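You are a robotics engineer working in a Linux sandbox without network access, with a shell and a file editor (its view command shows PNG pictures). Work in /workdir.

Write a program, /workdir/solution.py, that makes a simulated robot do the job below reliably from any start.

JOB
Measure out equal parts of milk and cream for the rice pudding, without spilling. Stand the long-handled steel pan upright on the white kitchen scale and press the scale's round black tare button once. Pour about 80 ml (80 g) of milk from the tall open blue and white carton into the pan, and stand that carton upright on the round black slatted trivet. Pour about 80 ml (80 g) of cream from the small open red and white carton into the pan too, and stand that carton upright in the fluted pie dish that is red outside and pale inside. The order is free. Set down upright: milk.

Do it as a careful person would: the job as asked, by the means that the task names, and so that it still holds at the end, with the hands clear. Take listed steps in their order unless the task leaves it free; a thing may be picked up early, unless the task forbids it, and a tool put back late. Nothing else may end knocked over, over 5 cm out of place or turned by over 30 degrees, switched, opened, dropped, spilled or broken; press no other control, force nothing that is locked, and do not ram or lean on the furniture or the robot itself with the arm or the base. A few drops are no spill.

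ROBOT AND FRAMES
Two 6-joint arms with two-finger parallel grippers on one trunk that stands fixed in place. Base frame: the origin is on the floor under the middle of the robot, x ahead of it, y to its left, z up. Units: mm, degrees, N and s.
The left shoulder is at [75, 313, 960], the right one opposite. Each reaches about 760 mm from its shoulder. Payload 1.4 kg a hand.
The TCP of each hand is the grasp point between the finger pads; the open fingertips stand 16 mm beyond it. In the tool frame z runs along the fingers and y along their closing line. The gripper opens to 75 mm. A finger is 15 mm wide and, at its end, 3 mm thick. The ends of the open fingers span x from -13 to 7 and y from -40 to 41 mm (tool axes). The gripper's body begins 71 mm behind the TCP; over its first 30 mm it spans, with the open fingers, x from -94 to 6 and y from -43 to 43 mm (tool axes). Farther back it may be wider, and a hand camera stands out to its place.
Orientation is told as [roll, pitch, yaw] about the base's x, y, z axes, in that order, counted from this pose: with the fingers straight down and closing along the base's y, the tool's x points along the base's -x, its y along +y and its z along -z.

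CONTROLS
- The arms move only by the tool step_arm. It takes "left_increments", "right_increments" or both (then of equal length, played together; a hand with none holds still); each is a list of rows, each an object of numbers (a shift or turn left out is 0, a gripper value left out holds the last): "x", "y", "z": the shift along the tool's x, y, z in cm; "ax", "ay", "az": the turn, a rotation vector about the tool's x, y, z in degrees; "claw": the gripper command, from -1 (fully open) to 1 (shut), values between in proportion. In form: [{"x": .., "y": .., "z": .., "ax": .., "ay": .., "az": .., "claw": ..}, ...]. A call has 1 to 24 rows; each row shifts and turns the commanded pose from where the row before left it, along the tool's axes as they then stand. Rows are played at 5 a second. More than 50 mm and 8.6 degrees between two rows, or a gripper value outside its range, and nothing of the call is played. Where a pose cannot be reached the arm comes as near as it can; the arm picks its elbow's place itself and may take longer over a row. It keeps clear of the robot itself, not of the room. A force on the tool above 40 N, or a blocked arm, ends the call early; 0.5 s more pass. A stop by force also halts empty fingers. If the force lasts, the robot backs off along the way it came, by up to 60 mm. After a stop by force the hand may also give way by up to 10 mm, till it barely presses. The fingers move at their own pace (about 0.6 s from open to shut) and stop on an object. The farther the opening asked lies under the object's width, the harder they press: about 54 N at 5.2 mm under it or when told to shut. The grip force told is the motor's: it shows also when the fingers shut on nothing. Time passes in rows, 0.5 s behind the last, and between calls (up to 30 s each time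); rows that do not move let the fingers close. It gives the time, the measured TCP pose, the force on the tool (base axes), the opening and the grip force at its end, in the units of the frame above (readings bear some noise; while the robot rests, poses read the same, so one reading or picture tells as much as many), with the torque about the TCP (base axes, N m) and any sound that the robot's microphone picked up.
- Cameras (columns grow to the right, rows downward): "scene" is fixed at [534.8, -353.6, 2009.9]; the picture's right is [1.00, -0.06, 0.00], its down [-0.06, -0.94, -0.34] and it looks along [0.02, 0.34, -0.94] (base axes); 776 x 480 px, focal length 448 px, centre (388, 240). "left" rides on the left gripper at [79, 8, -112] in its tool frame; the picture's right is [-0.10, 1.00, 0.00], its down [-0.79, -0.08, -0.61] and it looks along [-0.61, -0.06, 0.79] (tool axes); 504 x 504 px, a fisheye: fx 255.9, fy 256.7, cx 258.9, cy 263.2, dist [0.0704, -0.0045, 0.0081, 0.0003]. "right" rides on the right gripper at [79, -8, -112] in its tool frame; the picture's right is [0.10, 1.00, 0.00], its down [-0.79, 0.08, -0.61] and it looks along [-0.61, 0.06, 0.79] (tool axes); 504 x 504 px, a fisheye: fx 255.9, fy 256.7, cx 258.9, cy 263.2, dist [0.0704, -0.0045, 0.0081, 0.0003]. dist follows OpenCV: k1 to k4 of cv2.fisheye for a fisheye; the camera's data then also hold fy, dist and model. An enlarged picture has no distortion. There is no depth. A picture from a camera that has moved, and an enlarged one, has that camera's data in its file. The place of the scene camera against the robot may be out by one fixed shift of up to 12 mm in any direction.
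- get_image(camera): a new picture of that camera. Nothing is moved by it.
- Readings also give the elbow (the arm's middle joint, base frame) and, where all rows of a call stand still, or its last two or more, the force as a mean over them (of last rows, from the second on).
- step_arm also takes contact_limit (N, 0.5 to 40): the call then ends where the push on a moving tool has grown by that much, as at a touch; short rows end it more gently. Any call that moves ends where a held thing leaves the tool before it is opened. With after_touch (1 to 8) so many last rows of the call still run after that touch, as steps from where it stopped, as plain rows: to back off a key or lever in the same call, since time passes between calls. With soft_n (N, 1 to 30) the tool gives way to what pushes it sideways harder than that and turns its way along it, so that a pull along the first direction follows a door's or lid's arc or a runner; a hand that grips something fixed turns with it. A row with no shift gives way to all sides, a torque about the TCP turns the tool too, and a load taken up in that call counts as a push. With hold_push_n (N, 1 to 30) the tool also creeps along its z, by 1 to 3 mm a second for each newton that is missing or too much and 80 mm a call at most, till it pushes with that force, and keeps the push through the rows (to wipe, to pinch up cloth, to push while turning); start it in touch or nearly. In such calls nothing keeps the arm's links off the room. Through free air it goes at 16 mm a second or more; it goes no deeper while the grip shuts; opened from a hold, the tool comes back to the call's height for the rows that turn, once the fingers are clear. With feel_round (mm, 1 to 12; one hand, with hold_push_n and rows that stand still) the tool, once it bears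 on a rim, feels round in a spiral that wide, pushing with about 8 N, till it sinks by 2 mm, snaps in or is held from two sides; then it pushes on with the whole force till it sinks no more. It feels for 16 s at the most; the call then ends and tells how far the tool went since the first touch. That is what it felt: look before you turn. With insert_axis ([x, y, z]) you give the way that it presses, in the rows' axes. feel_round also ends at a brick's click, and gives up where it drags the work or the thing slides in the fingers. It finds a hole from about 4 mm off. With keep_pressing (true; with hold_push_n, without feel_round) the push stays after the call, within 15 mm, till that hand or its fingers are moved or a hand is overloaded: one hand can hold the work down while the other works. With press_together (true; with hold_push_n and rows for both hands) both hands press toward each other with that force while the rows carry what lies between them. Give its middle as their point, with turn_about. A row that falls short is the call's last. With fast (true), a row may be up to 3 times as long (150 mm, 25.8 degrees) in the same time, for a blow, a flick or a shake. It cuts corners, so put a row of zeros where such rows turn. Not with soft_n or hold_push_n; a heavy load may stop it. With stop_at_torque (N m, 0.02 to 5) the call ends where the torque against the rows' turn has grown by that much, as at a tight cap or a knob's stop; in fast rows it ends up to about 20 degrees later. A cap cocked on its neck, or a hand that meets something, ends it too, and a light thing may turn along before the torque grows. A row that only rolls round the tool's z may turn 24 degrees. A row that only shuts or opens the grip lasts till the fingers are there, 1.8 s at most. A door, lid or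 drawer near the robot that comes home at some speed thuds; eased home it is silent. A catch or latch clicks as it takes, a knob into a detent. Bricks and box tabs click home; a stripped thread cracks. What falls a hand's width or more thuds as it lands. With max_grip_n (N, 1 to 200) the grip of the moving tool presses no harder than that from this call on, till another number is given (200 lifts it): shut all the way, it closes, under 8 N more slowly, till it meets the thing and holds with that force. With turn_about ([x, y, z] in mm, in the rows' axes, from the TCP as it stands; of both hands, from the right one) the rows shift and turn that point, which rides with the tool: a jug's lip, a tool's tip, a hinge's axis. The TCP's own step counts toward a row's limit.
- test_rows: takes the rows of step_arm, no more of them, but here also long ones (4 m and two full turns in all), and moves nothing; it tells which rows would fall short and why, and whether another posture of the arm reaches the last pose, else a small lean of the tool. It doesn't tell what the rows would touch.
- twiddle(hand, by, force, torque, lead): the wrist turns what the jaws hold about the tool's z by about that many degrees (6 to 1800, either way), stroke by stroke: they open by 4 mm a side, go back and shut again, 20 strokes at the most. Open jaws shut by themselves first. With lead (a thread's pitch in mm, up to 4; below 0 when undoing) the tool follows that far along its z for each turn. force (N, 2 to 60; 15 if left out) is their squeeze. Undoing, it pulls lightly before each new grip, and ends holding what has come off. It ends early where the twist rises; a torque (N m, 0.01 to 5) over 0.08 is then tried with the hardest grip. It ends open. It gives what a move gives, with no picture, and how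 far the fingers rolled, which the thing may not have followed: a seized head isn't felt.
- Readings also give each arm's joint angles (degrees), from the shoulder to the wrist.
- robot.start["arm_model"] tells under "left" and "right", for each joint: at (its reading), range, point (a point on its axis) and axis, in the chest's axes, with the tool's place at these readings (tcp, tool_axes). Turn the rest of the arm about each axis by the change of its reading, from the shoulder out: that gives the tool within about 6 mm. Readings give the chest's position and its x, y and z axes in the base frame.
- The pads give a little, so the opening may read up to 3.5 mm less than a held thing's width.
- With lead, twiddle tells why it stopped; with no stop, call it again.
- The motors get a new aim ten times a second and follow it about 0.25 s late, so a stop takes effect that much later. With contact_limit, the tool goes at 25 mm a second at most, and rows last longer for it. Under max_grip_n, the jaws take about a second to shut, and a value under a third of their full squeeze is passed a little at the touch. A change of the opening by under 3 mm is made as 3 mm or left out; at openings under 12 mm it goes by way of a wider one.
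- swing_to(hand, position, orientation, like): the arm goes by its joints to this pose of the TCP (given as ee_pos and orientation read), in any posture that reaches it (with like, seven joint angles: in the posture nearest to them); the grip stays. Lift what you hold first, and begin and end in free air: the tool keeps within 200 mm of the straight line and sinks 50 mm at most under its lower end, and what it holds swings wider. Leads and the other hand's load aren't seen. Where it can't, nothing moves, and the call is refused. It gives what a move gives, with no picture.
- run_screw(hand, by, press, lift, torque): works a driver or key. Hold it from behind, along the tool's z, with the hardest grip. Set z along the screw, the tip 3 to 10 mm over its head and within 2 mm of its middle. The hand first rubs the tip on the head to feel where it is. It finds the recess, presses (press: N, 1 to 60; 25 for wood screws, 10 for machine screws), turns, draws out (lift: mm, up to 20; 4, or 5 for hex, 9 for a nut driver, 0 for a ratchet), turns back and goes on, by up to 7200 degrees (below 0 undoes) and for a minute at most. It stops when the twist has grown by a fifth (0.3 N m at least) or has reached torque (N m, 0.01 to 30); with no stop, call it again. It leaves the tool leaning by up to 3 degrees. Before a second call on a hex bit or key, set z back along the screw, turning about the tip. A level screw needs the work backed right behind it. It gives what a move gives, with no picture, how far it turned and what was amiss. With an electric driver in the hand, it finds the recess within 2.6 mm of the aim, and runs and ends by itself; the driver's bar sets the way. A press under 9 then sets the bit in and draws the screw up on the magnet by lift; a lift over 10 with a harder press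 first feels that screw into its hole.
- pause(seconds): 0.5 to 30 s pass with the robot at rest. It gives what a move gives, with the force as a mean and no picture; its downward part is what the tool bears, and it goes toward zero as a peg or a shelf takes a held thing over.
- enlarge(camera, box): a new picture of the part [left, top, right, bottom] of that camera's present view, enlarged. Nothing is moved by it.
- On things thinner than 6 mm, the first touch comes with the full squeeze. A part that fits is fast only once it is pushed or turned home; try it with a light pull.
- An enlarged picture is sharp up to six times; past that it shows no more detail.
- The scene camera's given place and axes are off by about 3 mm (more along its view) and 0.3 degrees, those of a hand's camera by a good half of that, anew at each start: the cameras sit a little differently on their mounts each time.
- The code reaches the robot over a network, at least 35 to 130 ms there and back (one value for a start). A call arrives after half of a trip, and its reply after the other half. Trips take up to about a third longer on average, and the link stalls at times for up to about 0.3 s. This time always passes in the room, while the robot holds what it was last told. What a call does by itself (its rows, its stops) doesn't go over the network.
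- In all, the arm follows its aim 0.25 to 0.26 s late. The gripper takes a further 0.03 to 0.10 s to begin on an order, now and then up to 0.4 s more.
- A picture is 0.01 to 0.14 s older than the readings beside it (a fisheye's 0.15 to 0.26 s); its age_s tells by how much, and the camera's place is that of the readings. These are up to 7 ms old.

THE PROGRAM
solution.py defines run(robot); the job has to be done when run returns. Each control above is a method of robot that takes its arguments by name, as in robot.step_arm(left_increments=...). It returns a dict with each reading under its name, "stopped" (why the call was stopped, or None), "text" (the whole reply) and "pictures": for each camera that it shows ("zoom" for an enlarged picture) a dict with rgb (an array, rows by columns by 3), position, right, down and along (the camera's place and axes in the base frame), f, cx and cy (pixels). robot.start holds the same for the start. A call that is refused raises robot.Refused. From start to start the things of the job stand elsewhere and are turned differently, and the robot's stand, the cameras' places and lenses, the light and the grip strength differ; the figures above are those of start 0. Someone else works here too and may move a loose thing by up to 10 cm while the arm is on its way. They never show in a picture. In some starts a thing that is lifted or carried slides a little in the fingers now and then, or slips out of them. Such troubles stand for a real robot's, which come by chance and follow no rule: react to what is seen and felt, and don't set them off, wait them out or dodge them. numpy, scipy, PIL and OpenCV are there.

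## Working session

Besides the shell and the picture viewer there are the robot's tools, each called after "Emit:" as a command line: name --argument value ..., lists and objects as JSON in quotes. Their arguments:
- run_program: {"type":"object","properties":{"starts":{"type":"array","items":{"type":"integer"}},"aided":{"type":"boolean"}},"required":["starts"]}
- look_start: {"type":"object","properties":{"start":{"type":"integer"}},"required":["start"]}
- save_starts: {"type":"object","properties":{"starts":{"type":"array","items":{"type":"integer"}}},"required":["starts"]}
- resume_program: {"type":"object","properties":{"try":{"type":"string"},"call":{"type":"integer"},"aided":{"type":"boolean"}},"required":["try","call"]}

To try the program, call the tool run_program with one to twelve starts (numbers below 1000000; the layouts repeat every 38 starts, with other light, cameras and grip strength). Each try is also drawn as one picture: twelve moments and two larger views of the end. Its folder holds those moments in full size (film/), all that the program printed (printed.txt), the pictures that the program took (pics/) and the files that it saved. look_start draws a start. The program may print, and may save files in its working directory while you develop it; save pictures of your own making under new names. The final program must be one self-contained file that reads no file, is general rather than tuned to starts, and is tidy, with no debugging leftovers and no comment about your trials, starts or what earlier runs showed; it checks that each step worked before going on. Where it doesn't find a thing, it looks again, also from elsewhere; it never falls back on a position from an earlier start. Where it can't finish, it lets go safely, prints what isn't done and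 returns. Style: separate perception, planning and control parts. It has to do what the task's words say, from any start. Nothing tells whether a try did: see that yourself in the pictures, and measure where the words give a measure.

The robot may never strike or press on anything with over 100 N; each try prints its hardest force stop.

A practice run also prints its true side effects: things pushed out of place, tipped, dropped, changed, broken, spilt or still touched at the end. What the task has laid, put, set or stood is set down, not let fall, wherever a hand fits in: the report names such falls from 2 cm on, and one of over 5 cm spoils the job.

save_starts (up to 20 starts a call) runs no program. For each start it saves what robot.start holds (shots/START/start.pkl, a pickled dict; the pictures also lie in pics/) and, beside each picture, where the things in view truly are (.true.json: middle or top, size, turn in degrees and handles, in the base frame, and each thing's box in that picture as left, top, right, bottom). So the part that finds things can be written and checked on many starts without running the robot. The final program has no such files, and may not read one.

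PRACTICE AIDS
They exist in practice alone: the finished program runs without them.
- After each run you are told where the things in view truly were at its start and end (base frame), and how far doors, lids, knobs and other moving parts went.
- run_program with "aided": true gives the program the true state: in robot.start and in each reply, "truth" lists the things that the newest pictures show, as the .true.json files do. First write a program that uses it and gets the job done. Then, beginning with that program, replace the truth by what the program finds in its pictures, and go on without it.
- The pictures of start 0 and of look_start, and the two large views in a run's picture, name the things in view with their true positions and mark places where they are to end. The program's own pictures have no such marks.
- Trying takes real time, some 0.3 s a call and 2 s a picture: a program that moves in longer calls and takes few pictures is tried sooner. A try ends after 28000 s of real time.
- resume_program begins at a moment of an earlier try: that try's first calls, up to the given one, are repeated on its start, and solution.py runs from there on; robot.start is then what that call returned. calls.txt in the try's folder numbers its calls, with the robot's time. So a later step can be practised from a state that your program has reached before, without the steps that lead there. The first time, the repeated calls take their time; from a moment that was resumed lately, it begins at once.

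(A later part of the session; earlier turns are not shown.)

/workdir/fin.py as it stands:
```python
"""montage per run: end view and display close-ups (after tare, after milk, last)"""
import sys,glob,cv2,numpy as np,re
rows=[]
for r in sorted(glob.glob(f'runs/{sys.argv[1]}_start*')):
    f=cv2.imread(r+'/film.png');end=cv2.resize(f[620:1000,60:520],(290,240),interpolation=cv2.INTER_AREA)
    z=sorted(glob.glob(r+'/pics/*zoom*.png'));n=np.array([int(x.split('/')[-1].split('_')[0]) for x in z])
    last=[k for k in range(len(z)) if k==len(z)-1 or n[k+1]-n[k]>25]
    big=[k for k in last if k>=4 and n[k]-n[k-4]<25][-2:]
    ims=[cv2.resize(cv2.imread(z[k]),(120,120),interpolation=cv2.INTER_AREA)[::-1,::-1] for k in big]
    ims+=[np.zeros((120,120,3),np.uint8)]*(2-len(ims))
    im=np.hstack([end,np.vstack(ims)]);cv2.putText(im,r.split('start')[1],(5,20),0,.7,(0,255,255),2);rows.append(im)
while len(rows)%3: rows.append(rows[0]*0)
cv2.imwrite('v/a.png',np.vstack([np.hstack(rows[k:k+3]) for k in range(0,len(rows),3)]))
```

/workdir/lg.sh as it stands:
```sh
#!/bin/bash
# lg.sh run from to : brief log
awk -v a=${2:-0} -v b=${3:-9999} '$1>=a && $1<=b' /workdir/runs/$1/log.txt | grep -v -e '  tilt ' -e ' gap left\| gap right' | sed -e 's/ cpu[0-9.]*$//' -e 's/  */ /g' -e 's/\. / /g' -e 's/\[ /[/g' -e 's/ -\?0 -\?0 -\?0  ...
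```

Emit:
run_program --starts '[409,388,416,394,403,407,380,387,405,391,397,382]'

```text
start 409: the program ran to its end; ended at 569 s after 503 calls; force stops 0; side effects: none; picture: runs/044_start409/film.png
truly, at the start (base frame, mm): milk pan middle [424.0, 227.0, 949.0], turned 85.0 degrees; kitchen scale pan top [588.0, -70.0, 918.0], turned -90.0 degrees; kitchen scale tare button middle [484.0, -125.0, 919.0], slid to -0.0 (shut 0.0, open 2.0); milk carton middle [603.0, 117.0, 1016.0], turned 175.0 degrees; trivet middle [615.0, 280.0, 909.0], turned -90.0 degrees; heavy cream carton middle [407.0, -275.0, 966.0], turned 145.0 degrees; pie dish middle [655.0, -340.0, 922.0], turned 178.0 degrees; dish cupboard drawer middle [596.0, -326.0, 779.0], slid to -0.0 (shut 0.0, open 465.0); lid middle [450.0, 600.0, 905.0], turned -90.0 degrees; cinnamon sugar jar middle [694.0, 420.0, 981.0], turned -90.0 degrees; kitchen scale middle [570.0, -70.0, 909.0], turned -90.0 degrees; right pantry cupboard door middle [401.0, 148.0, 510.0], turned to 0.0 degrees (shut 0.0, open 108.0); salt shaker middle [666.0, 556.0, 935.0], turned -90.0 degrees
truly, at the end (base frame, mm): milk pan middle [663.0, -71.0, 967.0], turned 3.0 degrees; kitchen scale tare button middle [484.0, -125.0, 919.0], slid to -0.0 (shut 0.0, open 2.0); milk carton middle [614.0, 289.0, 1034.0], turned 141.0 degrees; trivet middle [615.0, 280.0, 909.0], turned -90.0 degrees; heavy cream carton middle [640.0, -328.0, 973.0], turned 138.0 degrees; pie dish middle [655.0, -340.0, 922.0], turned 178.0 degrees; kitchen scale middle [570.0, -70.0, 909.0], turned -90.0 degrees
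truly, parts that move: kitchen scale tare button slides from 0 (shut) to 2 (open) mm: -0 at the start, -0 to 2 on the way, -0 at the end; dish cupboard drawer slides from 0 (shut) to 465 (open) mm: -0 at the start, -0 to -0 on the way, -0 at the end; right pantry cupboard door turns from 0 (shut) to 108 (open) degrees: 0 at the start, 0 to 0 on the way, 0 at the end; slow cooker dial turns from 0 (shut) to 180 (open) degrees: 0 at the start, 0 to 0 on the way, 0 at the end
Done: 78 g of milk and 83 g of cream are in the pan.

start 388: the program ran to its end; ended at 551 s after 492 calls; force stops 0; side effects: none; picture: runs/044_start388/film.png
truly, at the start (base frame, mm): milk pan middle [483.0, 325.0, 949.0], turned 90.0 degrees; kitchen scale pan top [588.0, -20.0, 918.0], turned -90.0 degrees; kitchen scale tare button middle [484.0, -75.0, 919.0], slid to -0.0 (shut 0.0, open 2.0); milk carton middle [655.0, 164.0, 1016.0], turned -89.0 degrees; trivet middle [615.0, 330.0, 909.0], turned -90.0 degrees; heavy cream carton middle [498.0, -328.0, 966.0], turned -159.0 degrees; pie dish middle [746.0, -300.0, 922.0], turned 84.0 degrees; dish cupboard drawer middle [596.0, -276.0, 779.0], slid to -0.0 (shut 0.0, open 465.0); lid middle [450.0, 650.0, 905.0], turned -90.0 degrees; kitchen scale middle [570.0, -20.0, 909.0], turned -90.0 degrees; right pantry cupboard door middle [401.0, 198.0, 510.0], turned to 0.0 degrees (shut 0.0, open 108.0); slow cooker dial middle [703.0, 350.0, 943.0], turned to 0.0 degrees (shut 0.0, open 180.0); cinnamon sugar jar middle [694.0, 470.0, 981.0], turned -90.0 degrees
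truly, at the end (base frame, mm): milk pan middle [661.0, -18.0, 967.0], turned 1.0 degrees; kitchen scale tare button middle [484.0, -75.0, 919.0], slid to -0.0 (shut 0.0, open 2.0); milk carton middle [616.0, 338.0, 1034.0], turned -47.0 degrees; trivet middle [615.0, 330.0, 909.0], turned -90.0 degrees; heavy cream carton middle [712.0, -292.0, 973.0], turned 168.0 degrees; pie dish middle [746.0, -300.0, 922.0], turned 84.0 degrees
truly, parts that move: kitchen scale tare button slides from 0 (shut) to 2 (open) mm: -0 at the start, -0 to 2 on the way, -0 at the end; dish cupboard drawer slides from 0 (shut) to 465 (open) mm: -0 at the start, -0 to -0 on the way, -0 at the end; right pantry cupboard door turns from 0 (shut) to 108 (open) degrees: 0 at the start, 0 to 0 on the way, 0 at the end; slow cooker dial turns from 0 (shut) to 180 (open) degrees: 0 at the start, 0 to 0 on the way, 0 at the end
Done: 77 g of milk and 79 g of cream are in the pan.

start 416: the program ran to its end; ended at 660 s after 579 calls; force stops 0; side effects: none; picture: runs/044_start416/film.png
truly, at the start (base frame, mm): milk pan middle [433.0, 325.0, 949.0], turned 90.0 degrees; kitchen scale pan top [538.0, -20.0, 918.0], turned -90.0 degrees; kitchen scale tare button middle [434.0, -75.0, 919.0], slid to -0.0 (shut 0.0, open 2.0); milk carton middle [595.0, 164.0, 1016.0], turned -168.0 degrees; trivet middle [565.0, 330.0, 909.0], turned -90.0 degrees; heavy cream carton middle [336.0, -190.0, 966.0], turned 14.0 degrees; pie dish middle [693.0, -297.0, 922.0], turned -178.0 degrees; lid middle [400.0, 650.0, 905.0], turned -90.0 degrees; lid middle [400.0, 750.0, 905.0], turned -90.0 degrees; salt shaker middle [616.0, 606.0, 935.0], turned -90.0 degrees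; cinnamon sugar jar middle [644.0, 470.0, 981.0], turned -90.0 degrees; slow cooker dial middle [653.0, 350.0, 943.0], turned to 0.0 degrees (shut 0.0, open 180.0); dish cupboard drawer middle [546.0, -276.0, 779.0], slid to -0.0 (shut 0.0, open 465.0)
truly, at the end (base frame, mm): milk pan middle [610.0, -24.0, 967.0], turned 0.0 degrees; kitchen scale tare button middle [434.0, -75.0, 919.0], slid to -0.0 (shut 0.0, open 2.0); milk carton middle [563.0, 341.0, 1034.0], turned -163.0 degrees; trivet middle [566.0, 331.0, 909.0], turned -90.0 degrees; heavy cream carton middle [661.0, -278.0, 973.0], turned -39.0 degrees; pie dish middle [693.0, -297.0, 922.0], turned -178.0 degrees; kitchen scale middle [520.0, -20.0, 909.0], turned -90.0 degrees; slow cooker dial middle [653.0, 350.0, 943.0], turned to 0.0 degrees (shut 0.0, open 180.0)
truly, parts that move: kitchen scale tare button slides from 0 (shut) to 2 (open) mm: -0 at the start, -0 to 2 on the way, -0 at the end; slow cooker dial turns from 0 (shut) to 180 (open) degrees: 0 at the start, 0 to 0 on the way, 0 at the end; dish cupboard drawer slides from 0 (shut) to 465 (open) mm: -0 at the start, -0 to -0 on the way, -0 at the end
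Done: 81 g of milk and 79 g of cream are in the pan.

start 394: the program ran to its end; ended at 512 s after 484 calls; force stops 0; side effects: none; picture: runs/044_start394/film.png
truly, at the start (base frame, mm): milk pan middle [433.0, 275.0, 949.0], turned 90.0 degrees; kitchen scale pan top [538.0, -70.0, 918.0], turned -90.0 degrees; kitchen scale tare button middle [434.0, -125.0, 919.0], slid to -0.0 (shut 0.0, open 2.0); milk carton middle [587.0, 117.0, 1016.0], turned 153.0 degrees; trivet middle [565.0, 280.0, 909.0], turned -90.0 degrees; heavy cream carton middle [451.0, -249.0, 966.0], turned -128.0 degrees; pie dish middle [660.0, -320.0, 922.0], turned 167.0 degrees; lid middle [400.0, 600.0, 905.0], turned -90.0 degrees; slow cooker dial middle [653.0, 300.0, 943.0], turned to 0.0 degrees (shut 0.0, open 180.0); cinnamon sugar jar middle [644.0, 420.0, 981.0], turned -90.0 degrees; salt shaker middle [616.0, 556.0, 935.0], turned -90.0 degrees; dish cupboard drawer middle [546.0, -326.0, 779.0], slid to -0.0 (shut 0.0, open 465.0); lid middle [400.0, 700.0, 905.0], turned -90.0 degrees; kitchen scale middle [520.0, -70.0, 909.0], turned -90.0 degrees; wooden spoon middle [752.0, 360.0, 1042.0], turned -5.0 degrees
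truly, at the end (base frame, mm): milk pan middle [611.0, -75.0, 967.0], turned -2.0 degrees; kitchen scale tare button middle [434.0, -125.0, 919.0], slid to -0.0 (shut 0.0, open 2.0); milk carton middle [563.0, 286.0, 1034.0], turned -172.0 degrees; trivet middle [565.0, 280.0, 909.0], turned -90.0 degrees; heavy cream carton middle [625.0, -334.0, 973.0], turned -157.0 degrees; pie dish middle [660.0, -320.0, 922.0], turned 167.0 degrees; kitchen scale middle [520.0, -70.0, 909.0], turned -90.0 degrees; slow cooker dial middle [653.0, 300.0, 943.0], turned to 0.0 degrees (shut 0.0, open 180.0); cinnamon sugar jar middle [644.0, 420.0, 981.0], turned -90.0 degrees
truly, parts that move: kitchen scale tare button slides from 0 (shut) to 2 (open) mm: -0 at the start, -0 to 2 on the way, -0 at the end; slow cooker dial turns from 0 (shut) to 180 (open) degrees: 0 at the start, 0 to 0 on the way, 0 at the end; dish cupboard drawer slides from 0 (shut) to 465 (open) mm: -0 at the start, -0 to -0 on the way, -0 at the end
Done: 79 g of milk and 81 g of cream are in the pan.

start 403: the program ran to its end; ended at 651 s after 581 calls; force stops 0; side effects: none; picture: runs/044_start403/film.png
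truly, at the start (base frame, mm): milk pan middle [483.0, 325.0, 949.0], turned 90.0 degrees; kitchen scale pan top [588.0, -20.0, 918.0], turned -90.0 degrees; kitchen scale tare button middle [484.0, -75.0, 919.0], slid to -0.0 (shut 0.0, open 2.0); milk carton middle [623.0, 117.0, 1016.0], turned 10.0 degrees; trivet middle [615.0, 330.0, 909.0], turned -90.0 degrees; heavy cream carton middle [514.0, -328.0, 966.0], turned -75.0 degrees; pie dish middle [710.0, -310.0, 922.0], turned -90.0 degrees; lid middle [450.0, 750.0, 905.0], turned -90.0 degrees; dish cupboard drawer middle [596.0, -276.0, 779.0], slid to -0.0 (shut 0.0, open 465.0); salt shaker middle [666.0, 606.0, 935.0], turned -90.0 degrees; kitchen scale middle [570.0, -20.0, 909.0], turned -90.0 degrees; cinnamon sugar jar middle [694.0, 470.0, 981.0], turned -90.0 degrees; left pantry cupboard door middle [401.0, 648.0, 510.0], turned to 0.0 degrees (shut 0.0, open 108.0); slow cooker dial middle [703.0, 350.0, 943.0], turned to 0.0 degrees (shut 0.0, open 180.0); mixing bowl middle [711.0, 726.0, 974.0], turned -90.0 degrees; mesh strainer middle [670.0, 759.0, 1018.0], turned -38.0 degrees
truly, at the end (base frame, mm): milk pan middle [661.0, -25.0, 967.0], turned 0.0 degrees; kitchen scale pan top [588.0, -20.0, 918.0], turned -90.0 degrees; kitchen scale tare button middle [484.0, -75.0, 919.0], slid to -0.0 (shut 0.0, open 2.0); milk carton middle [615.0, 333.0, 1034.0], turned -33.0 degrees; trivet middle [615.0, 330.0, 909.0], turned -90.0 degrees; heavy cream carton middle [675.0, -308.0, 973.0], turned -91.0 degrees; pie dish middle [710.0, -310.0, 922.0], turned -90.0 degrees
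truly, parts that move: kitchen scale tare button slides from 0 (shut) to 2 (open) mm: -0 at the start, -0 to 2 on the way, -0 at the end; dish cupboard drawer slides from 0 (shut) to 465 (open) mm: -0 at the start, -0 to -0 on the way, -0 at the end; left pantry cupboard door turns from 0 (shut) to 108 (open) degrees: 0 at the start, 0 to 0 on the way, 0 at the end; slow cooker dial turns from 0 (shut) to 180 (open) degrees: 0 at the start, 0 to 0 on the way, 0 at the end
Done: 80 g of milk and 82 g of cream are in the pan.

start 407: the program ran to its end; ended at 531 s after 491 calls; force stops 0; side effects: none; picture: runs/044_start407/film.png
truly, at the start (base frame, mm): milk pan middle [362.0, 324.0, 949.0], turned 92.0 degrees; kitchen scale pan top [538.0, -20.0, 918.0], turned -90.0 degrees; kitchen scale tare button middle [434.0, -75.0, 919.0], slid to -0.0 (shut 0.0, open 2.0); milk carton middle [499.0, 179.0, 1016.0], turned -171.0 degrees; trivet middle [565.0, 330.0, 909.0], turned -90.0 degrees; heavy cream carton middle [413.0, -225.0, 966.0], turned -26.0 degrees; pie dish middle [637.0, -312.0, 922.0], turned 0.0 degrees; slow cooker dial middle [653.0, 350.0, 943.0], turned to 0.0 degrees (shut 0.0, open 180.0); cinnamon sugar jar middle [644.0, 470.0, 981.0], turned -90.0 degrees; lid middle [400.0, 650.0, 905.0], turned -90.0 degrees; kitchen scale middle [520.0, -20.0, 909.0], turned -90.0 degrees; dish cupboard drawer middle [546.0, -276.0, 779.0], slid to -0.0 (shut 0.0, open 465.0); salt shaker middle [616.0, 606.0, 935.0], turned -90.0 degrees
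truly, at the end (base frame, mm): milk pan middle [611.0, -30.0, 967.0], turned -7.0 degrees; kitchen scale pan top [538.0, -20.0, 918.0], turned -90.0 degrees; kitchen scale tare button middle [434.0, -75.0, 919.0], slid to -0.0 (shut 0.0, open 2.0); milk carton middle [568.0, 336.0, 1034.0], turned -175.0 degrees; trivet middle [565.0, 330.0, 909.0], turned -90.0 degrees; heavy cream carton middle [599.0, -307.0, 973.0], turned -2.0 degrees; pie dish middle [637.0, -312.0, 922.0], turned 0.0 degrees; kitchen scale middle [520.0, -20.0, 909.0], turned -90.0 degrees; slow cooker dial middle [653.0, 350.0, 943.0], turned to 0.0 degrees (shut 0.0, open 180.0)
truly, parts that move: kitchen scale tare button slides from 0 (shut) to 2 (open) mm: -0 at the start, -0 to 2 on the way, -0 at the end; slow cooker dial turns from 0 (shut) to 180 (open) degrees: 0 at the start, 0 to 0 on the way, 0 at the end; dish cupboard drawer slides from 0 (shut) to 465 (open) mm: -0 at the start, -0 to -0 on the way, -0 at the end
Done: 81 g of milk and 79 g of cream are in the pan.

start 380: the simulator could not run this start; take another

start 387: the program ran to its end; ended at 540 s after 507 calls; force stops 0; side effects: none; picture: runs/044_start387/film.png
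truly, at the start (base frame, mm): milk pan middle [532.0, 365.0, 949.0], turned 88.0 degrees; kitchen scale pan top [688.0, -20.0, 918.0], turned -90.0 degrees; kitchen scale tare button middle [584.0, -75.0, 919.0], slid to -0.0 (shut 0.0, open 2.0); milk carton middle [628.0, 127.0, 1016.0], turned -157.0 degrees; trivet middle [715.0, 330.0, 909.0], turned -90.0 degrees; heavy cream carton middle [525.0, -182.0, 966.0], turned -172.0 degrees; pie dish middle [740.0, -309.0, 922.0], turned -87.0 degrees; lid middle [550.0, 650.0, 905.0], turned -90.0 degrees; lid middle [550.0, 750.0, 905.0], turned -90.0 degrees; dish cupboard drawer middle [696.0, -276.0, 779.0], slid to -0.0 (shut 0.0, open 465.0); kitchen scale middle [670.0, -20.0, 909.0], turned -90.0 degrees; left pantry cupboard door middle [501.0, 648.0, 510.0], turned to 0.0 degrees (shut 0.0, open 108.0)
truly, at the end (base frame, mm): milk pan middle [749.0, -26.0, 967.0], turned -8.0 degrees; kitchen scale tare button middle [584.0, -75.0, 919.0], slid to -0.0 (shut 0.0, open 2.0); milk carton middle [713.0, 335.0, 1034.0], turned 171.0 degrees; trivet middle [715.0, 330.0, 909.0], turned -90.0 degrees; heavy cream carton middle [705.0, -313.0, 973.0], turned -168.0 degrees; pie dish middle [740.0, -309.0, 922.0], turned -87.0 degrees
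truly, parts that move: kitchen scale tare button slides from 0 (shut) to 2 (open) mm: -0 at the start, -0 to 2 on the way, -0 at the end; dish cupboard drawer slides from 0 (shut) to 465 (open) mm: -0 at the start, -0 to -0 on the way, -0 at the end; left pantry cupboard door turns from 0 (shut) to 108 (open) degrees: 0 at the start, 0 to 0 on the way, 0 at the end; slow cooker dial turns from 0 (shut) to 180 (open) degrees: 0 at the start, 0 to 0 on the way, 0 at the end
Done: 78 g of milk and 81 g of cream are in the pan.

start 405: the program ran to its end; ended at 587 s after 503 calls; force stops 0; side effects: none; picture: runs/044_start405/film.png
truly, at the start (base frame, mm): milk pan middle [583.0, 325.0, 949.0], turned 90.0 degrees; kitchen scale pan top [688.0, -20.0, 918.0], turned -90.0 degrees; kitchen scale tare button middle [584.0, -75.0, 919.0], slid to -0.0 (shut 0.0, open 2.0); milk carton middle [738.0, 153.0, 1016.0], turned -102.0 degrees; trivet middle [715.0, 330.0, 909.0], turned -90.0 degrees; heavy cream carton middle [574.0, -173.0, 966.0], turned -107.0 degrees; pie dish middle [833.0, -305.0, 922.0], turned 78.0 degrees; lid middle [550.0, 650.0, 905.0], turned -90.0 degrees; lid middle [550.0, 750.0, 905.0], turned -90.0 degrees; dish cupboard drawer middle [696.0, -276.0, 779.0], slid to -0.0 (shut 0.0, open 465.0); kitchen scale middle [670.0, -20.0, 909.0], turned -90.0 degrees; left pantry cupboard door middle [501.0, 648.0, 510.0], turned to 0.0 degrees (shut 0.0, open 108.0)
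truly, at the end (base frame, mm): milk pan middle [741.0, -9.0, 967.0], turned 0.0 degrees; milk carton middle [716.0, 339.0, 1034.0], turned -85.0 degrees; trivet middle [715.0, 330.0, 909.0], turned -90.0 degrees; heavy cream carton middle [778.0, -312.0, 973.0], turned -78.0 degrees; pie dish middle [833.0, -305.0, 922.0], turned 78.0 degrees
truly, parts that move: kitchen scale tare button slides from 0 (shut) to 2 (open) mm: -0 at the start, -0 to 2 on the way, -0 at the end; dish cupboard drawer slides from 0 (shut) to 465 (open) mm: -0 at the start, -0 to -0 on the way, -0 at the end; left pantry cupboard door turns from 0 (shut) to 108 (open) degrees: 0 at the start, 0 to 0 on the way, 0 at the end; slow cooker dial turns from 0 (shut) to 180 (open) degrees: 0 at the start, 0 to 0 on the way, 0 at the end
Done: 81 g of milk and 81 g of cream are in the pan.

start 391: the program ran to its end; ended at 527 s after 494 calls; force stops 0; side effects: none; picture: runs/044_start391/film.png
truly, at the start (base frame, mm): milk pan middle [483.0, 225.0, 949.0], turned 90.0 degrees; kitchen scale pan top [588.0, -120.0, 918.0], turned -90.0 degrees; kitchen scale tare button middle [484.0, -175.0, 919.0], slid to -0.0 (shut 0.0, open 2.0); milk carton middle [622.0, 78.0, 1016.0], turned -119.0 degrees; trivet middle [615.0, 230.0, 909.0], turned -90.0 degrees; heavy cream carton middle [464.0, -336.0, 966.0], turned 75.0 degrees; pie dish middle [737.0, -377.0, 922.0], turned -86.0 degrees; lid middle [450.0, 550.0, 905.0], turned -90.0 degrees; kitchen scale middle [570.0, -120.0, 909.0], turned -90.0 degrees; dish cupboard drawer middle [596.0, -376.0, 779.0], slid to -0.0 (shut 0.0, open 465.0); lid middle [450.0, 650.0, 905.0], turned -90.0 degrees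; cinnamon sugar jar middle [694.0, 370.0, 981.0], turned -90.0 degrees; slow cooker dial middle [703.0, 250.0, 943.0], turned to 0.0 degrees (shut 0.0, open 180.0); salt shaker middle [666.0, 506.0, 935.0], turned -90.0 degrees; right pantry cupboard door middle [401.0, 98.0, 510.0], turned to 0.0 degrees (shut 0.0, open 108.0)
truly, at the end (base frame, mm): milk pan middle [664.0, -122.0, 967.0], turned 1.0 degrees; kitchen scale tare button middle [484.0, -175.0, 919.0], slid to -0.0 (shut 0.0, open 2.0); milk carton middle [616.0, 237.0, 1034.0], turned -136.0 degrees; trivet middle [615.0, 230.0, 909.0], turned -90.0 degrees; heavy cream carton middle [703.0, -376.0, 973.0], turned 85.0 degrees; pie dish middle [737.0, -377.0, 922.0], turned -86.0 degrees; kitchen scale middle [570.0, -120.0, 909.0], turned -90.0 degrees; lid middle [450.0, 550.0, 905.0], turned -90.0 degrees
truly, parts that move: kitchen scale tare button slides from 0 (shut) to 2 (open) mm: -0 at the start, -0 to 2 on the way, -0 at the end; dish cupboard drawer slides from 0 (shut) to 465 (open) mm: -0 at the start, -0 to -0 on the way, -0 at the end; slow cooker dial turns from 0 (shut) to 180 (open) degrees: 0 at the start, 0 to 0 on the way, 0 at the end; right pantry cupboard door turns from 0 (shut) to 108 (open) degrees: 0 at the start, 0 to 0 on the way, 0 at the end
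Done: 80 g of milk and 80 g of cream are in the pan.

start 397: the program ran to its end; ended at 528 s after 496 calls; force stops 0; side effects: none; picture: runs/044_start397/film.png
truly, at the start (base frame, mm): milk pan middle [483.0, 325.0, 949.0], turned 90.0 degrees; kitchen scale pan top [588.0, -20.0, 918.0], turned -90.0 degrees; kitchen scale tare button middle [484.0, -75.0, 919.0], slid to -0.0 (shut 0.0, open 2.0); milk carton middle [613.0, 120.0, 1016.0], turned 0.0 degrees; trivet middle [615.0, 330.0, 909.0], turned -90.0 degrees; heavy cream carton middle [390.0, -205.0, 966.0], turned 139.0 degrees; pie dish middle [750.0, -292.0, 922.0], turned -175.0 degrees; lid middle [450.0, 650.0, 905.0], turned -90.0 degrees; lid middle [450.0, 750.0, 905.0], turned -90.0 degrees; dish cupboard drawer middle [596.0, -276.0, 779.0], slid to -0.0 (shut 0.0, open 465.0); salt shaker middle [666.0, 606.0, 935.0], turned -90.0 degrees; cinnamon sugar jar middle [694.0, 470.0, 981.0], turned -90.0 degrees; left pantry cupboard door middle [401.0, 648.0, 510.0], turned to 0.0 degrees (shut 0.0, open 108.0); slow cooker dial middle [703.0, 350.0, 943.0], turned to 0.0 degrees (shut 0.0, open 180.0); mixing bowl middle [711.0, 726.0, 974.0], turned -90.0 degrees; kitchen scale middle [570.0, -20.0, 909.0], turned -90.0 degrees
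truly, at the end (base frame, mm): milk pan middle [664.0, -25.0, 967.0], turned -1.0 degrees; kitchen scale tare button middle [484.0, -75.0, 919.0], slid to -0.0 (shut 0.0, open 2.0); milk carton middle [615.0, 339.0, 1034.0], turned -32.0 degrees; trivet middle [616.0, 330.0, 909.0], turned -90.0 degrees; heavy cream carton middle [709.0, -281.0, 973.0], turned 78.0 degrees; pie dish middle [750.0, -292.0, 922.0], turned -175.0 degrees
truly, parts that move: kitchen scale tare button slides from 0 (shut) to 2 (open) mm: -0 at the start, -0 to 2 on the way, -0 at the end; dish cupboard drawer slides from 0 (shut) to 465 (open) mm: -0 at the start, -0 to -0 on the way, -0 at the end; left pantry cupboard door turns from 0 (shut) to 108 (open) degrees: 0 at the start, 0 to 0 on the way, 0 at the end; slow cooker dial turns from 0 (shut) to 180 (open) degrees: 0 at the start, 0 to 0 on the way, 0 at the end
Done: 79 g of milk and 79 g of cream are in the pan.

start 382: the program ran to its end; ended at 561 s after 503 calls; force stops 0; side effects: none; picture: runs/044_start382/film.png
truly, at the start (base frame, mm): milk pan middle [483.0, 325.0, 949.0], turned 90.0 degrees; kitchen scale pan top [588.0, -20.0, 918.0], turned -90.0 degrees; kitchen scale tare button middle [484.0, -75.0, 919.0], slid to -0.0 (shut 0.0, open 2.0); milk carton middle [625.0, 149.0, 1016.0], turned 65.0 degrees; trivet middle [615.0, 330.0, 909.0], turned -90.0 degrees; heavy cream carton middle [487.0, -363.0, 966.0], turned -158.0 degrees; pie dish middle [717.0, -275.0, 922.0], turned 97.0 degrees; lid middle [450.0, 650.0, 905.0], turned -90.0 degrees; lid middle [450.0, 750.0, 905.0], turned -90.0 degrees; dish cupboard drawer middle [596.0, -276.0, 779.0], slid to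 -0.0 (shut 0.0, open 465.0); salt shaker middle [666.0, 606.0, 935.0], turned -90.0 degrees; kitchen scale middle [570.0, -20.0, 909.0], turned -90.0 degrees; cinnamon sugar jar middle [694.0, 470.0, 981.0], turned -90.0 degrees; left pantry cupboard door middle [401.0, 648.0, 510.0], turned to 0.0 degrees (shut 0.0, open 108.0); slow cooker dial middle [703.0, 350.0, 943.0], turned to 0.0 degrees (shut 0.0, open 180.0); mixing bowl middle [711.0, 726.0, 974.0], turned -90.0 degrees
truly, at the end (base frame, mm): milk pan middle [665.0, -29.0, 967.0], turned -5.0 degrees; kitchen scale tare button middle [484.0, -75.0, 919.0], slid to -0.0 (shut 0.0, open 2.0); milk carton middle [618.0, 338.0, 1034.0], turned 57.0 degrees; trivet middle [618.0, 331.0, 909.0], turned -89.0 degrees; heavy cream carton middle [684.0, -292.0, 973.0], turned -151.0 degrees; pie dish middle [717.0, -275.0, 922.0], turned 97.0 degrees
truly, parts that move: kitchen scale tare button slides from 0 (shut) to 2 (open) mm: -0 at the start, -0 to 2 on the way, -0 at the end; dish cupboard drawer slides from 0 (shut) to 465 (open) mm: -0 at the start, -0 to -0 on the way, -0 at the end; left pantry cupboard door turns from 0 (shut) to 108 (open) degrees: 0 at the start, 0 to 0 on the way, 0 at the end; slow cooker dial turns from 0 (shut) to 180 (open) degrees: 0 at the start, 0 to 0 on the way, 0 at the end
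Done: 80 g of milk and 79 g of cream are in the pan.
```

```bash
cd /workdir; ls runs/044_start380 runs/041_start342 2>&1 | head; tail -2 runs/044_start380/log.txt; grep '!!!\|STOPPED\|TEXT' runs/044_start*/log.txt | cut -c1-150; for r in runs/044_start*; do echo $r $(grep ' gap [lr]' $r/log.txt | awk '{print $5"/"$6}' | head -8) $(grep -o 'slid\[[^]]*\]' $r/log.txt | python3 -c "
import sys,numpy as np
a=np.array([[float(x) for x in l.strip()[5:-1].split()] for l in sys.stdin]);print(abs(a).max(0) if len(a) else '')"); done 2>&1; grep -h SOUND runs/044*/log.txt | cut -c11- | sort | uniq -c; python3 fin.py 044
```

```text
ls: cannot access 'runs/044_start380': No such file or directory
ls: cannot access 'runs/041_start342': No such file or directory
runs/044_start403/log.txt:350 398.0 !!! Lost cream
runs/044_start403/log.txt:390 452.2 !!! Lost cream
runs/044_start382 53.0/7.0 0.0/0.0 30.7/67.0 30.6/54.4 [0.1 0.1 1.1 0.2 0.6 0.1]
runs/044_start387 59.6/7.6 0.0/0.0 27.0/67.2 29.2/54.0 [5.2 0.2 1.6 0.6 4. 0.5]
runs/044_start388 58.3/6.6 0.0/0.0 26.8/67.1 27.7/54.2 [0.3 0.1 0.3 0.3 0.1 0.2]
runs/044_start391 51.9/6.6 0.0/0.0 26.7/67.1 30.8/54.3 [0.2 0.1 0.6 0.2 0.5 0.1]
runs/044_start394 60.1/7.5 0.0/0.0 27.6/67.2 29.1/54.5 [0.3 0.1 0.3 0.1 0.1 0.1]
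runs/044_start397 50.3/5.9 0.0/0.0 29.2/67.0 26.6/54.5 [0.5 0.4 2.3 0.3 1.2 0.2]
runs/044_start403 59.9/6.6 0.0/0.0 26.1/67.2 28.2/54.3 [0.5 0.4 2.8 0.6 1.3 0.3]
runs/044_start405 51.1/8.2 0.0/0.0 29.3/67.0 27.9/54.0 [0.1 0.1 0.4 0.5 0.3 0.1]
runs/044_start407 57.0/7.1 0.0/0.0 28.5/67.0 27.7/54.7 [0.4 0.2 0.8 0.7 2.1 0.1]
runs/044_start409 60.0/7.3 0.0/0.0 28.2/67.1 29.0/54.9 [11.4 1.8 5.9 0.5 4.4 0.1]
runs/044_start416 60.3/7.5 0.0/0.0 29.5/67.0 28.9/54.2 30.9/54.1 [12.9 0.1 3.8 0.6 2.6 0.9]
     11 SOUND heard: clicktail: cannot open 'runs/044_start380/log.txt' for reading: No such file or directory
```

View /workdir/v/a.png

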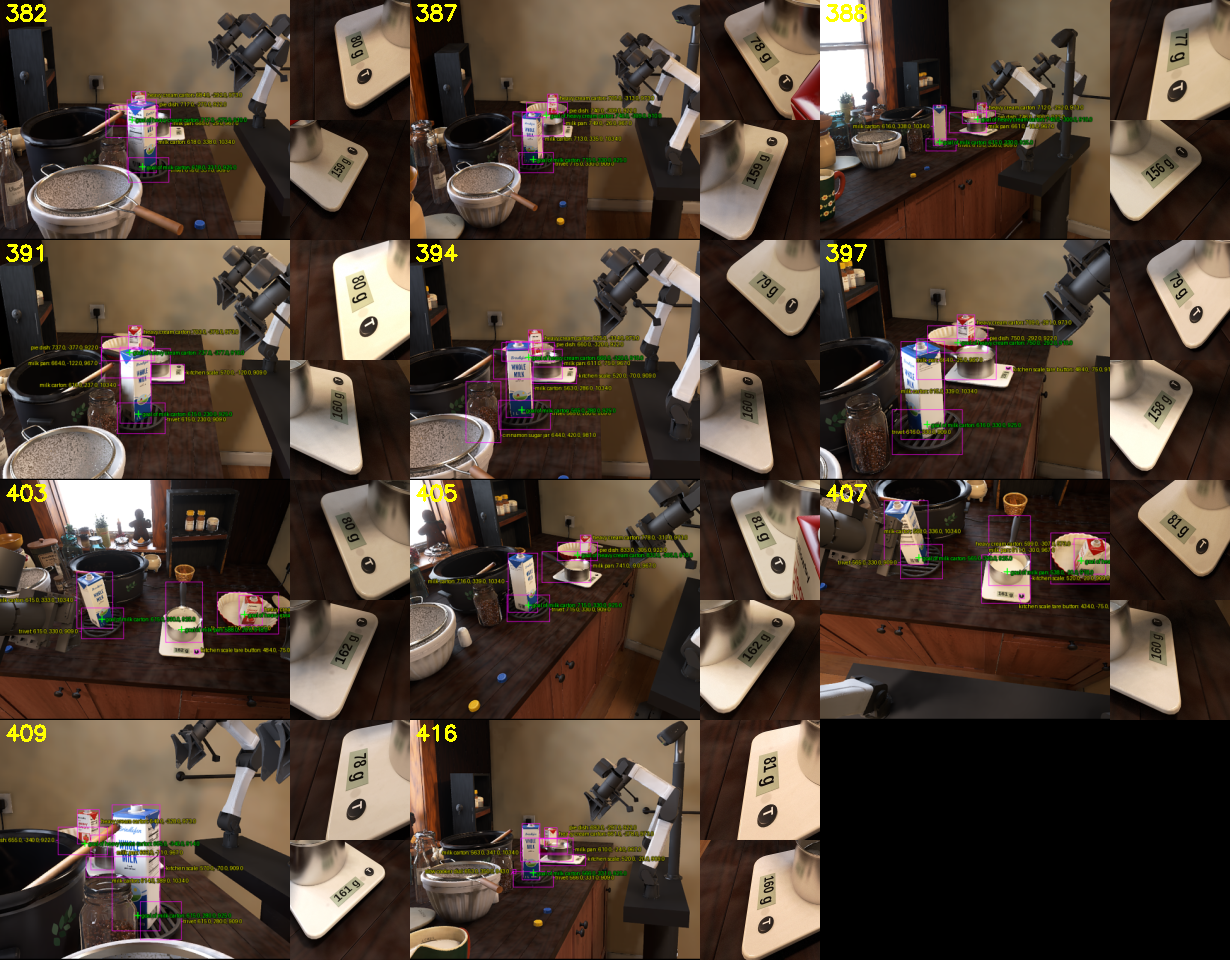

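```bash
cd /workdir; W=190 ./lg.sh 044_start403 322 392 | grep -v ' route \|weigh\| go ' | sed 's/dis [0-9:\/]* //; s/sca [0-9:\/]* //; s/tri [0-9:\/]* //; s/pan [0-9:\/]* //'; for r in 409 416; do grep 'slid\|POUR\|LEAVE' runs/044_start$r/log.txt | sed 's/  look.*held/ held/; s/  */ /g' | cut -c1-110 | awk '{k=$0; print}' | sed -n '2,40p' | awk -F'slid' '{split($2,a," "); print $1 "slid" $2}' | grep -v 'slid\[ \?-\?0\.[0-9]\? \+-\?0\.[0-9]\? \+-\?0\.' | head -14; done
```

```text
322 359.6 look mil 143:109 cre 19:97 Dmil[-2.8 -2.8 0.2 -0 -0 1.1] Dtri[-1.7 1.6 -0.3 -0 0 0.1]
322 359.6 PARK left
326 365.8 look mil 142:93 cre 33:101 Dtri[1.9 -2.4 -0 -0 0 0.1] Dl[0.5 1.5 0.8]
330 371.5 look mil 112:100 cre 33:104 Dcre[-0.2 0.7 0 -0 -0 -1.9] Dtri[2.2 -0.5 0 -0 0 0.1]
330 371.5 TAKE cream
330 371.5 grip 7.6 right (-4 0 78|0 22 0)
330 371.5 PARK left
334 380.5 look mil 99:101 cre 89:87 Ddis[-2.6 -1.5 -0 -0 -0 0.1] Dcre[-2.4 -1.6 0.1 0 0 -0.4] Dsca[-1.6 -1.5 -0 -0.1 -0.2 -0.5]
338 385.4 look mil 94:97 cre 89:87 rel[-4 -0.2 77 0.4 -0.8 -0.5]
342 388.8 look mil 90:99 cre 89:87 rel[0.5 0.3 63.3 0.2 0.1 -0.2]
346 392.1 look mil 88:95 cre 88:80/78/88 Dcre[4.6 3.8 0.1 -0.2 0.1 16.4] rel[-3.7 2.6 55.6 -15.2 -0.1 -6.4]
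350 398.0 look mil 101:103 cre 68:74/83/90/55 Dcre[-4.3 -4 0 0 -0 -15.3] rel[5.3 -1.8 -2.3 13.9 0.5 6.3]
350 398.0 !!! Lost cream
351 404.1 FIND cream
354 405.2 look mil 101:91 cre 89:75/84/88 
358 412.1 look mil 60:109 cre 103:99 Ddis[2.3 -1 -0.1 -0 0 -0.1] Dr[-0.3 -1.5 -0.2]
362 416.4 look mil 61:113 cre 99:102 
366 420.4 look mil 61:115 cre 91:108 
370 423.9 look mil 61:115 cre 99:104 
370 423.9 found cre 199:97/97/96/97/61
370 423.9 TAKE cream
370 423.9 grip 7.6 right (-4 0 78|0 22 0)
370 423.9 PARK left
374 436.1 look mil 97:101 cre 89:91 
378 439.6 look mil 90:93 cre 89:95 rel[-1.4 -0.3 77.2 0.3 -0.3 -0.6]
382 442.9 look mil 88:91 cre 89:90 rel[1 -0.5 63.5 0 -0 0.1]
386 446.2 look mil 88:97 cre 88:74/87/93 Dcre[5.7 5.1 0.1 -0 -0 16.5] rel[-4.7 3.4 56.4 -15.3 -0.2 -6.2]
390 452.2 look mil 100:101 cre 68:68/89/86/83 Dcre[-4.6 -4.7 0 0 -0 -14.8] rel[4.4 -2.2 -2.9 13.6 0.4 6 ]
390 452.2 !!! Lost cream
391 458.5 FIND cream
174 245.3 POUR milk [276. 75. 66.] 123.0slid
288 329.0 held[589 72 949|-9 l4.5] F0.9 gap67.1 G-1 slid[ 4.1 -0.1 2.6 -0. -4.4 -0.1] cpu1.0
288 329.0 LEAVE milk trivet [623 290 918|-38 l0.0]slid
292 336.4 held[626 287 947|-38 l0.5] F0.9 gap67.1 G-1 slid[ 4.1 -0.1 2.6 -0. -4.4 -0.1] cpu1.1
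298 342.1 held[626 286 936|-38 l0.1] F0.9 gap67.1 G-1 slid[ 4.1 -0.1 2.6 0. -4.4 -0.1] cpu1.2
355 415.8 POUR cream [324. 149.6 66. ] 116.0slid
378 447.9 held[479 17 1014|104 l46.7] F1.8 gap54.3 G-1 slid[ 3.2 -1.5 1.1 0. -1.8 -0.1] cpu0.9
453 500.9 held[476 15 956|114 l0.4] F0.7 gap54.0 G-1 slid[ 6.3 -1.7 2.9 0.2 -2.2 -0. ] cpu1.1
453 500.9 LEAVE cream dish [644 -324 908|49 l0.0]slid
457 509.3 held[439 -98 954|104 l1.0] F0.7 gap53.9 G-1 slid[11.4 -1.8 5.9 0.3 -3. 0. ] cpu1.0
461 515.4 held[582 -263 970|76 l0.4] F0.7 gap53.9 G-1 slid[11.4 -1.8 5.9 0.4 -2.9 0. ] cpu1.1
465 520.8 held[648 -324 963|49 l0.5] F0.7 gap53.9 G-1 slid[11.4 -1.8 5.9 0.4 -3. 0.1] cpu0.8
471 527.0 held[648 -329 923|49 l0.7] F1.0 gap53.9 G-1 slid[11.4 -1.8 5.9 0.4 -3. 0.1] cpu0.8
172 242.3 POUR milk [264. 60. 66.] 130.0slid
187 264.9 held[560 197 977|-28 l46.8] F2.1 gap67.0 G-1 slid[ 2.3 -0. 0.7 -0.2 -2.5 -0.1] cpu1.9
290 333.4 held[548 128 952|-36 l0.2] F1.3 gap67.0 G-1 slid[ 2.3 0. 0.6 -0.2 -2.6 -0.2] cpu1.4
290 333.4 LEAVE milk trivet [563 341 918|17 l0.2]slid
294 340.5 held[566 343 947|17 l0.3] F1.3 gap67.0 G-1 slid[ 2.3 0.1 0.6 -0.3 -2.6 -0.2] cpu1.0
300 346.1 held[566 347 940|17 l0.1] F1.6 gap67.0 G-1 slid[ 2.3 0.1 0.7 -0.3 -2.5 -0.2] cpu1.3
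365 428.9 POUR cream [264. 150.1 66. ] 116.0slid
374 445.0 held[416 69 950|41 l2.3] F1.4 gap54.1 G-1 slid[12.9 0.1 3.6 -0.6 -1.6 0.9] cpu1.3
378 449.6 held[490 113 952|54 l2.3] F1.4 gap54.1 G-1 slid[12.9 0.1 3.7 -0.6 -1.6 0.9] cpu2.1
382 454.6 held[550 130 952|54 l2.3] F1.4 gap54.1 G-1 slid[12.9 0.1 3.7 -0.5 -1.6 0.9] cpu2.1
388 464.5 held[548 125 1013|43 l48.4] F1.3 gap54.1 G-1 slid[12.9 0.1 3.8 -0.5 -1.5 0.9] cpu1.6
459 515.4 held[548 127 964|54 l0.3] F1.2 gap53.9 G-1 slid[12.8 0.1 3.7 -0.4 -1.6 0.9] cpu1.3
463 521.7 held[548 127 964|54 l0.3] F1.2 gap53.9 G-1 slid[12.8 0.1 3.7 -0.4 -1.6 0.9] cpu0.8
463 521.7 LEAVE cream counter [371 139 900|30 l0.0]slid
```

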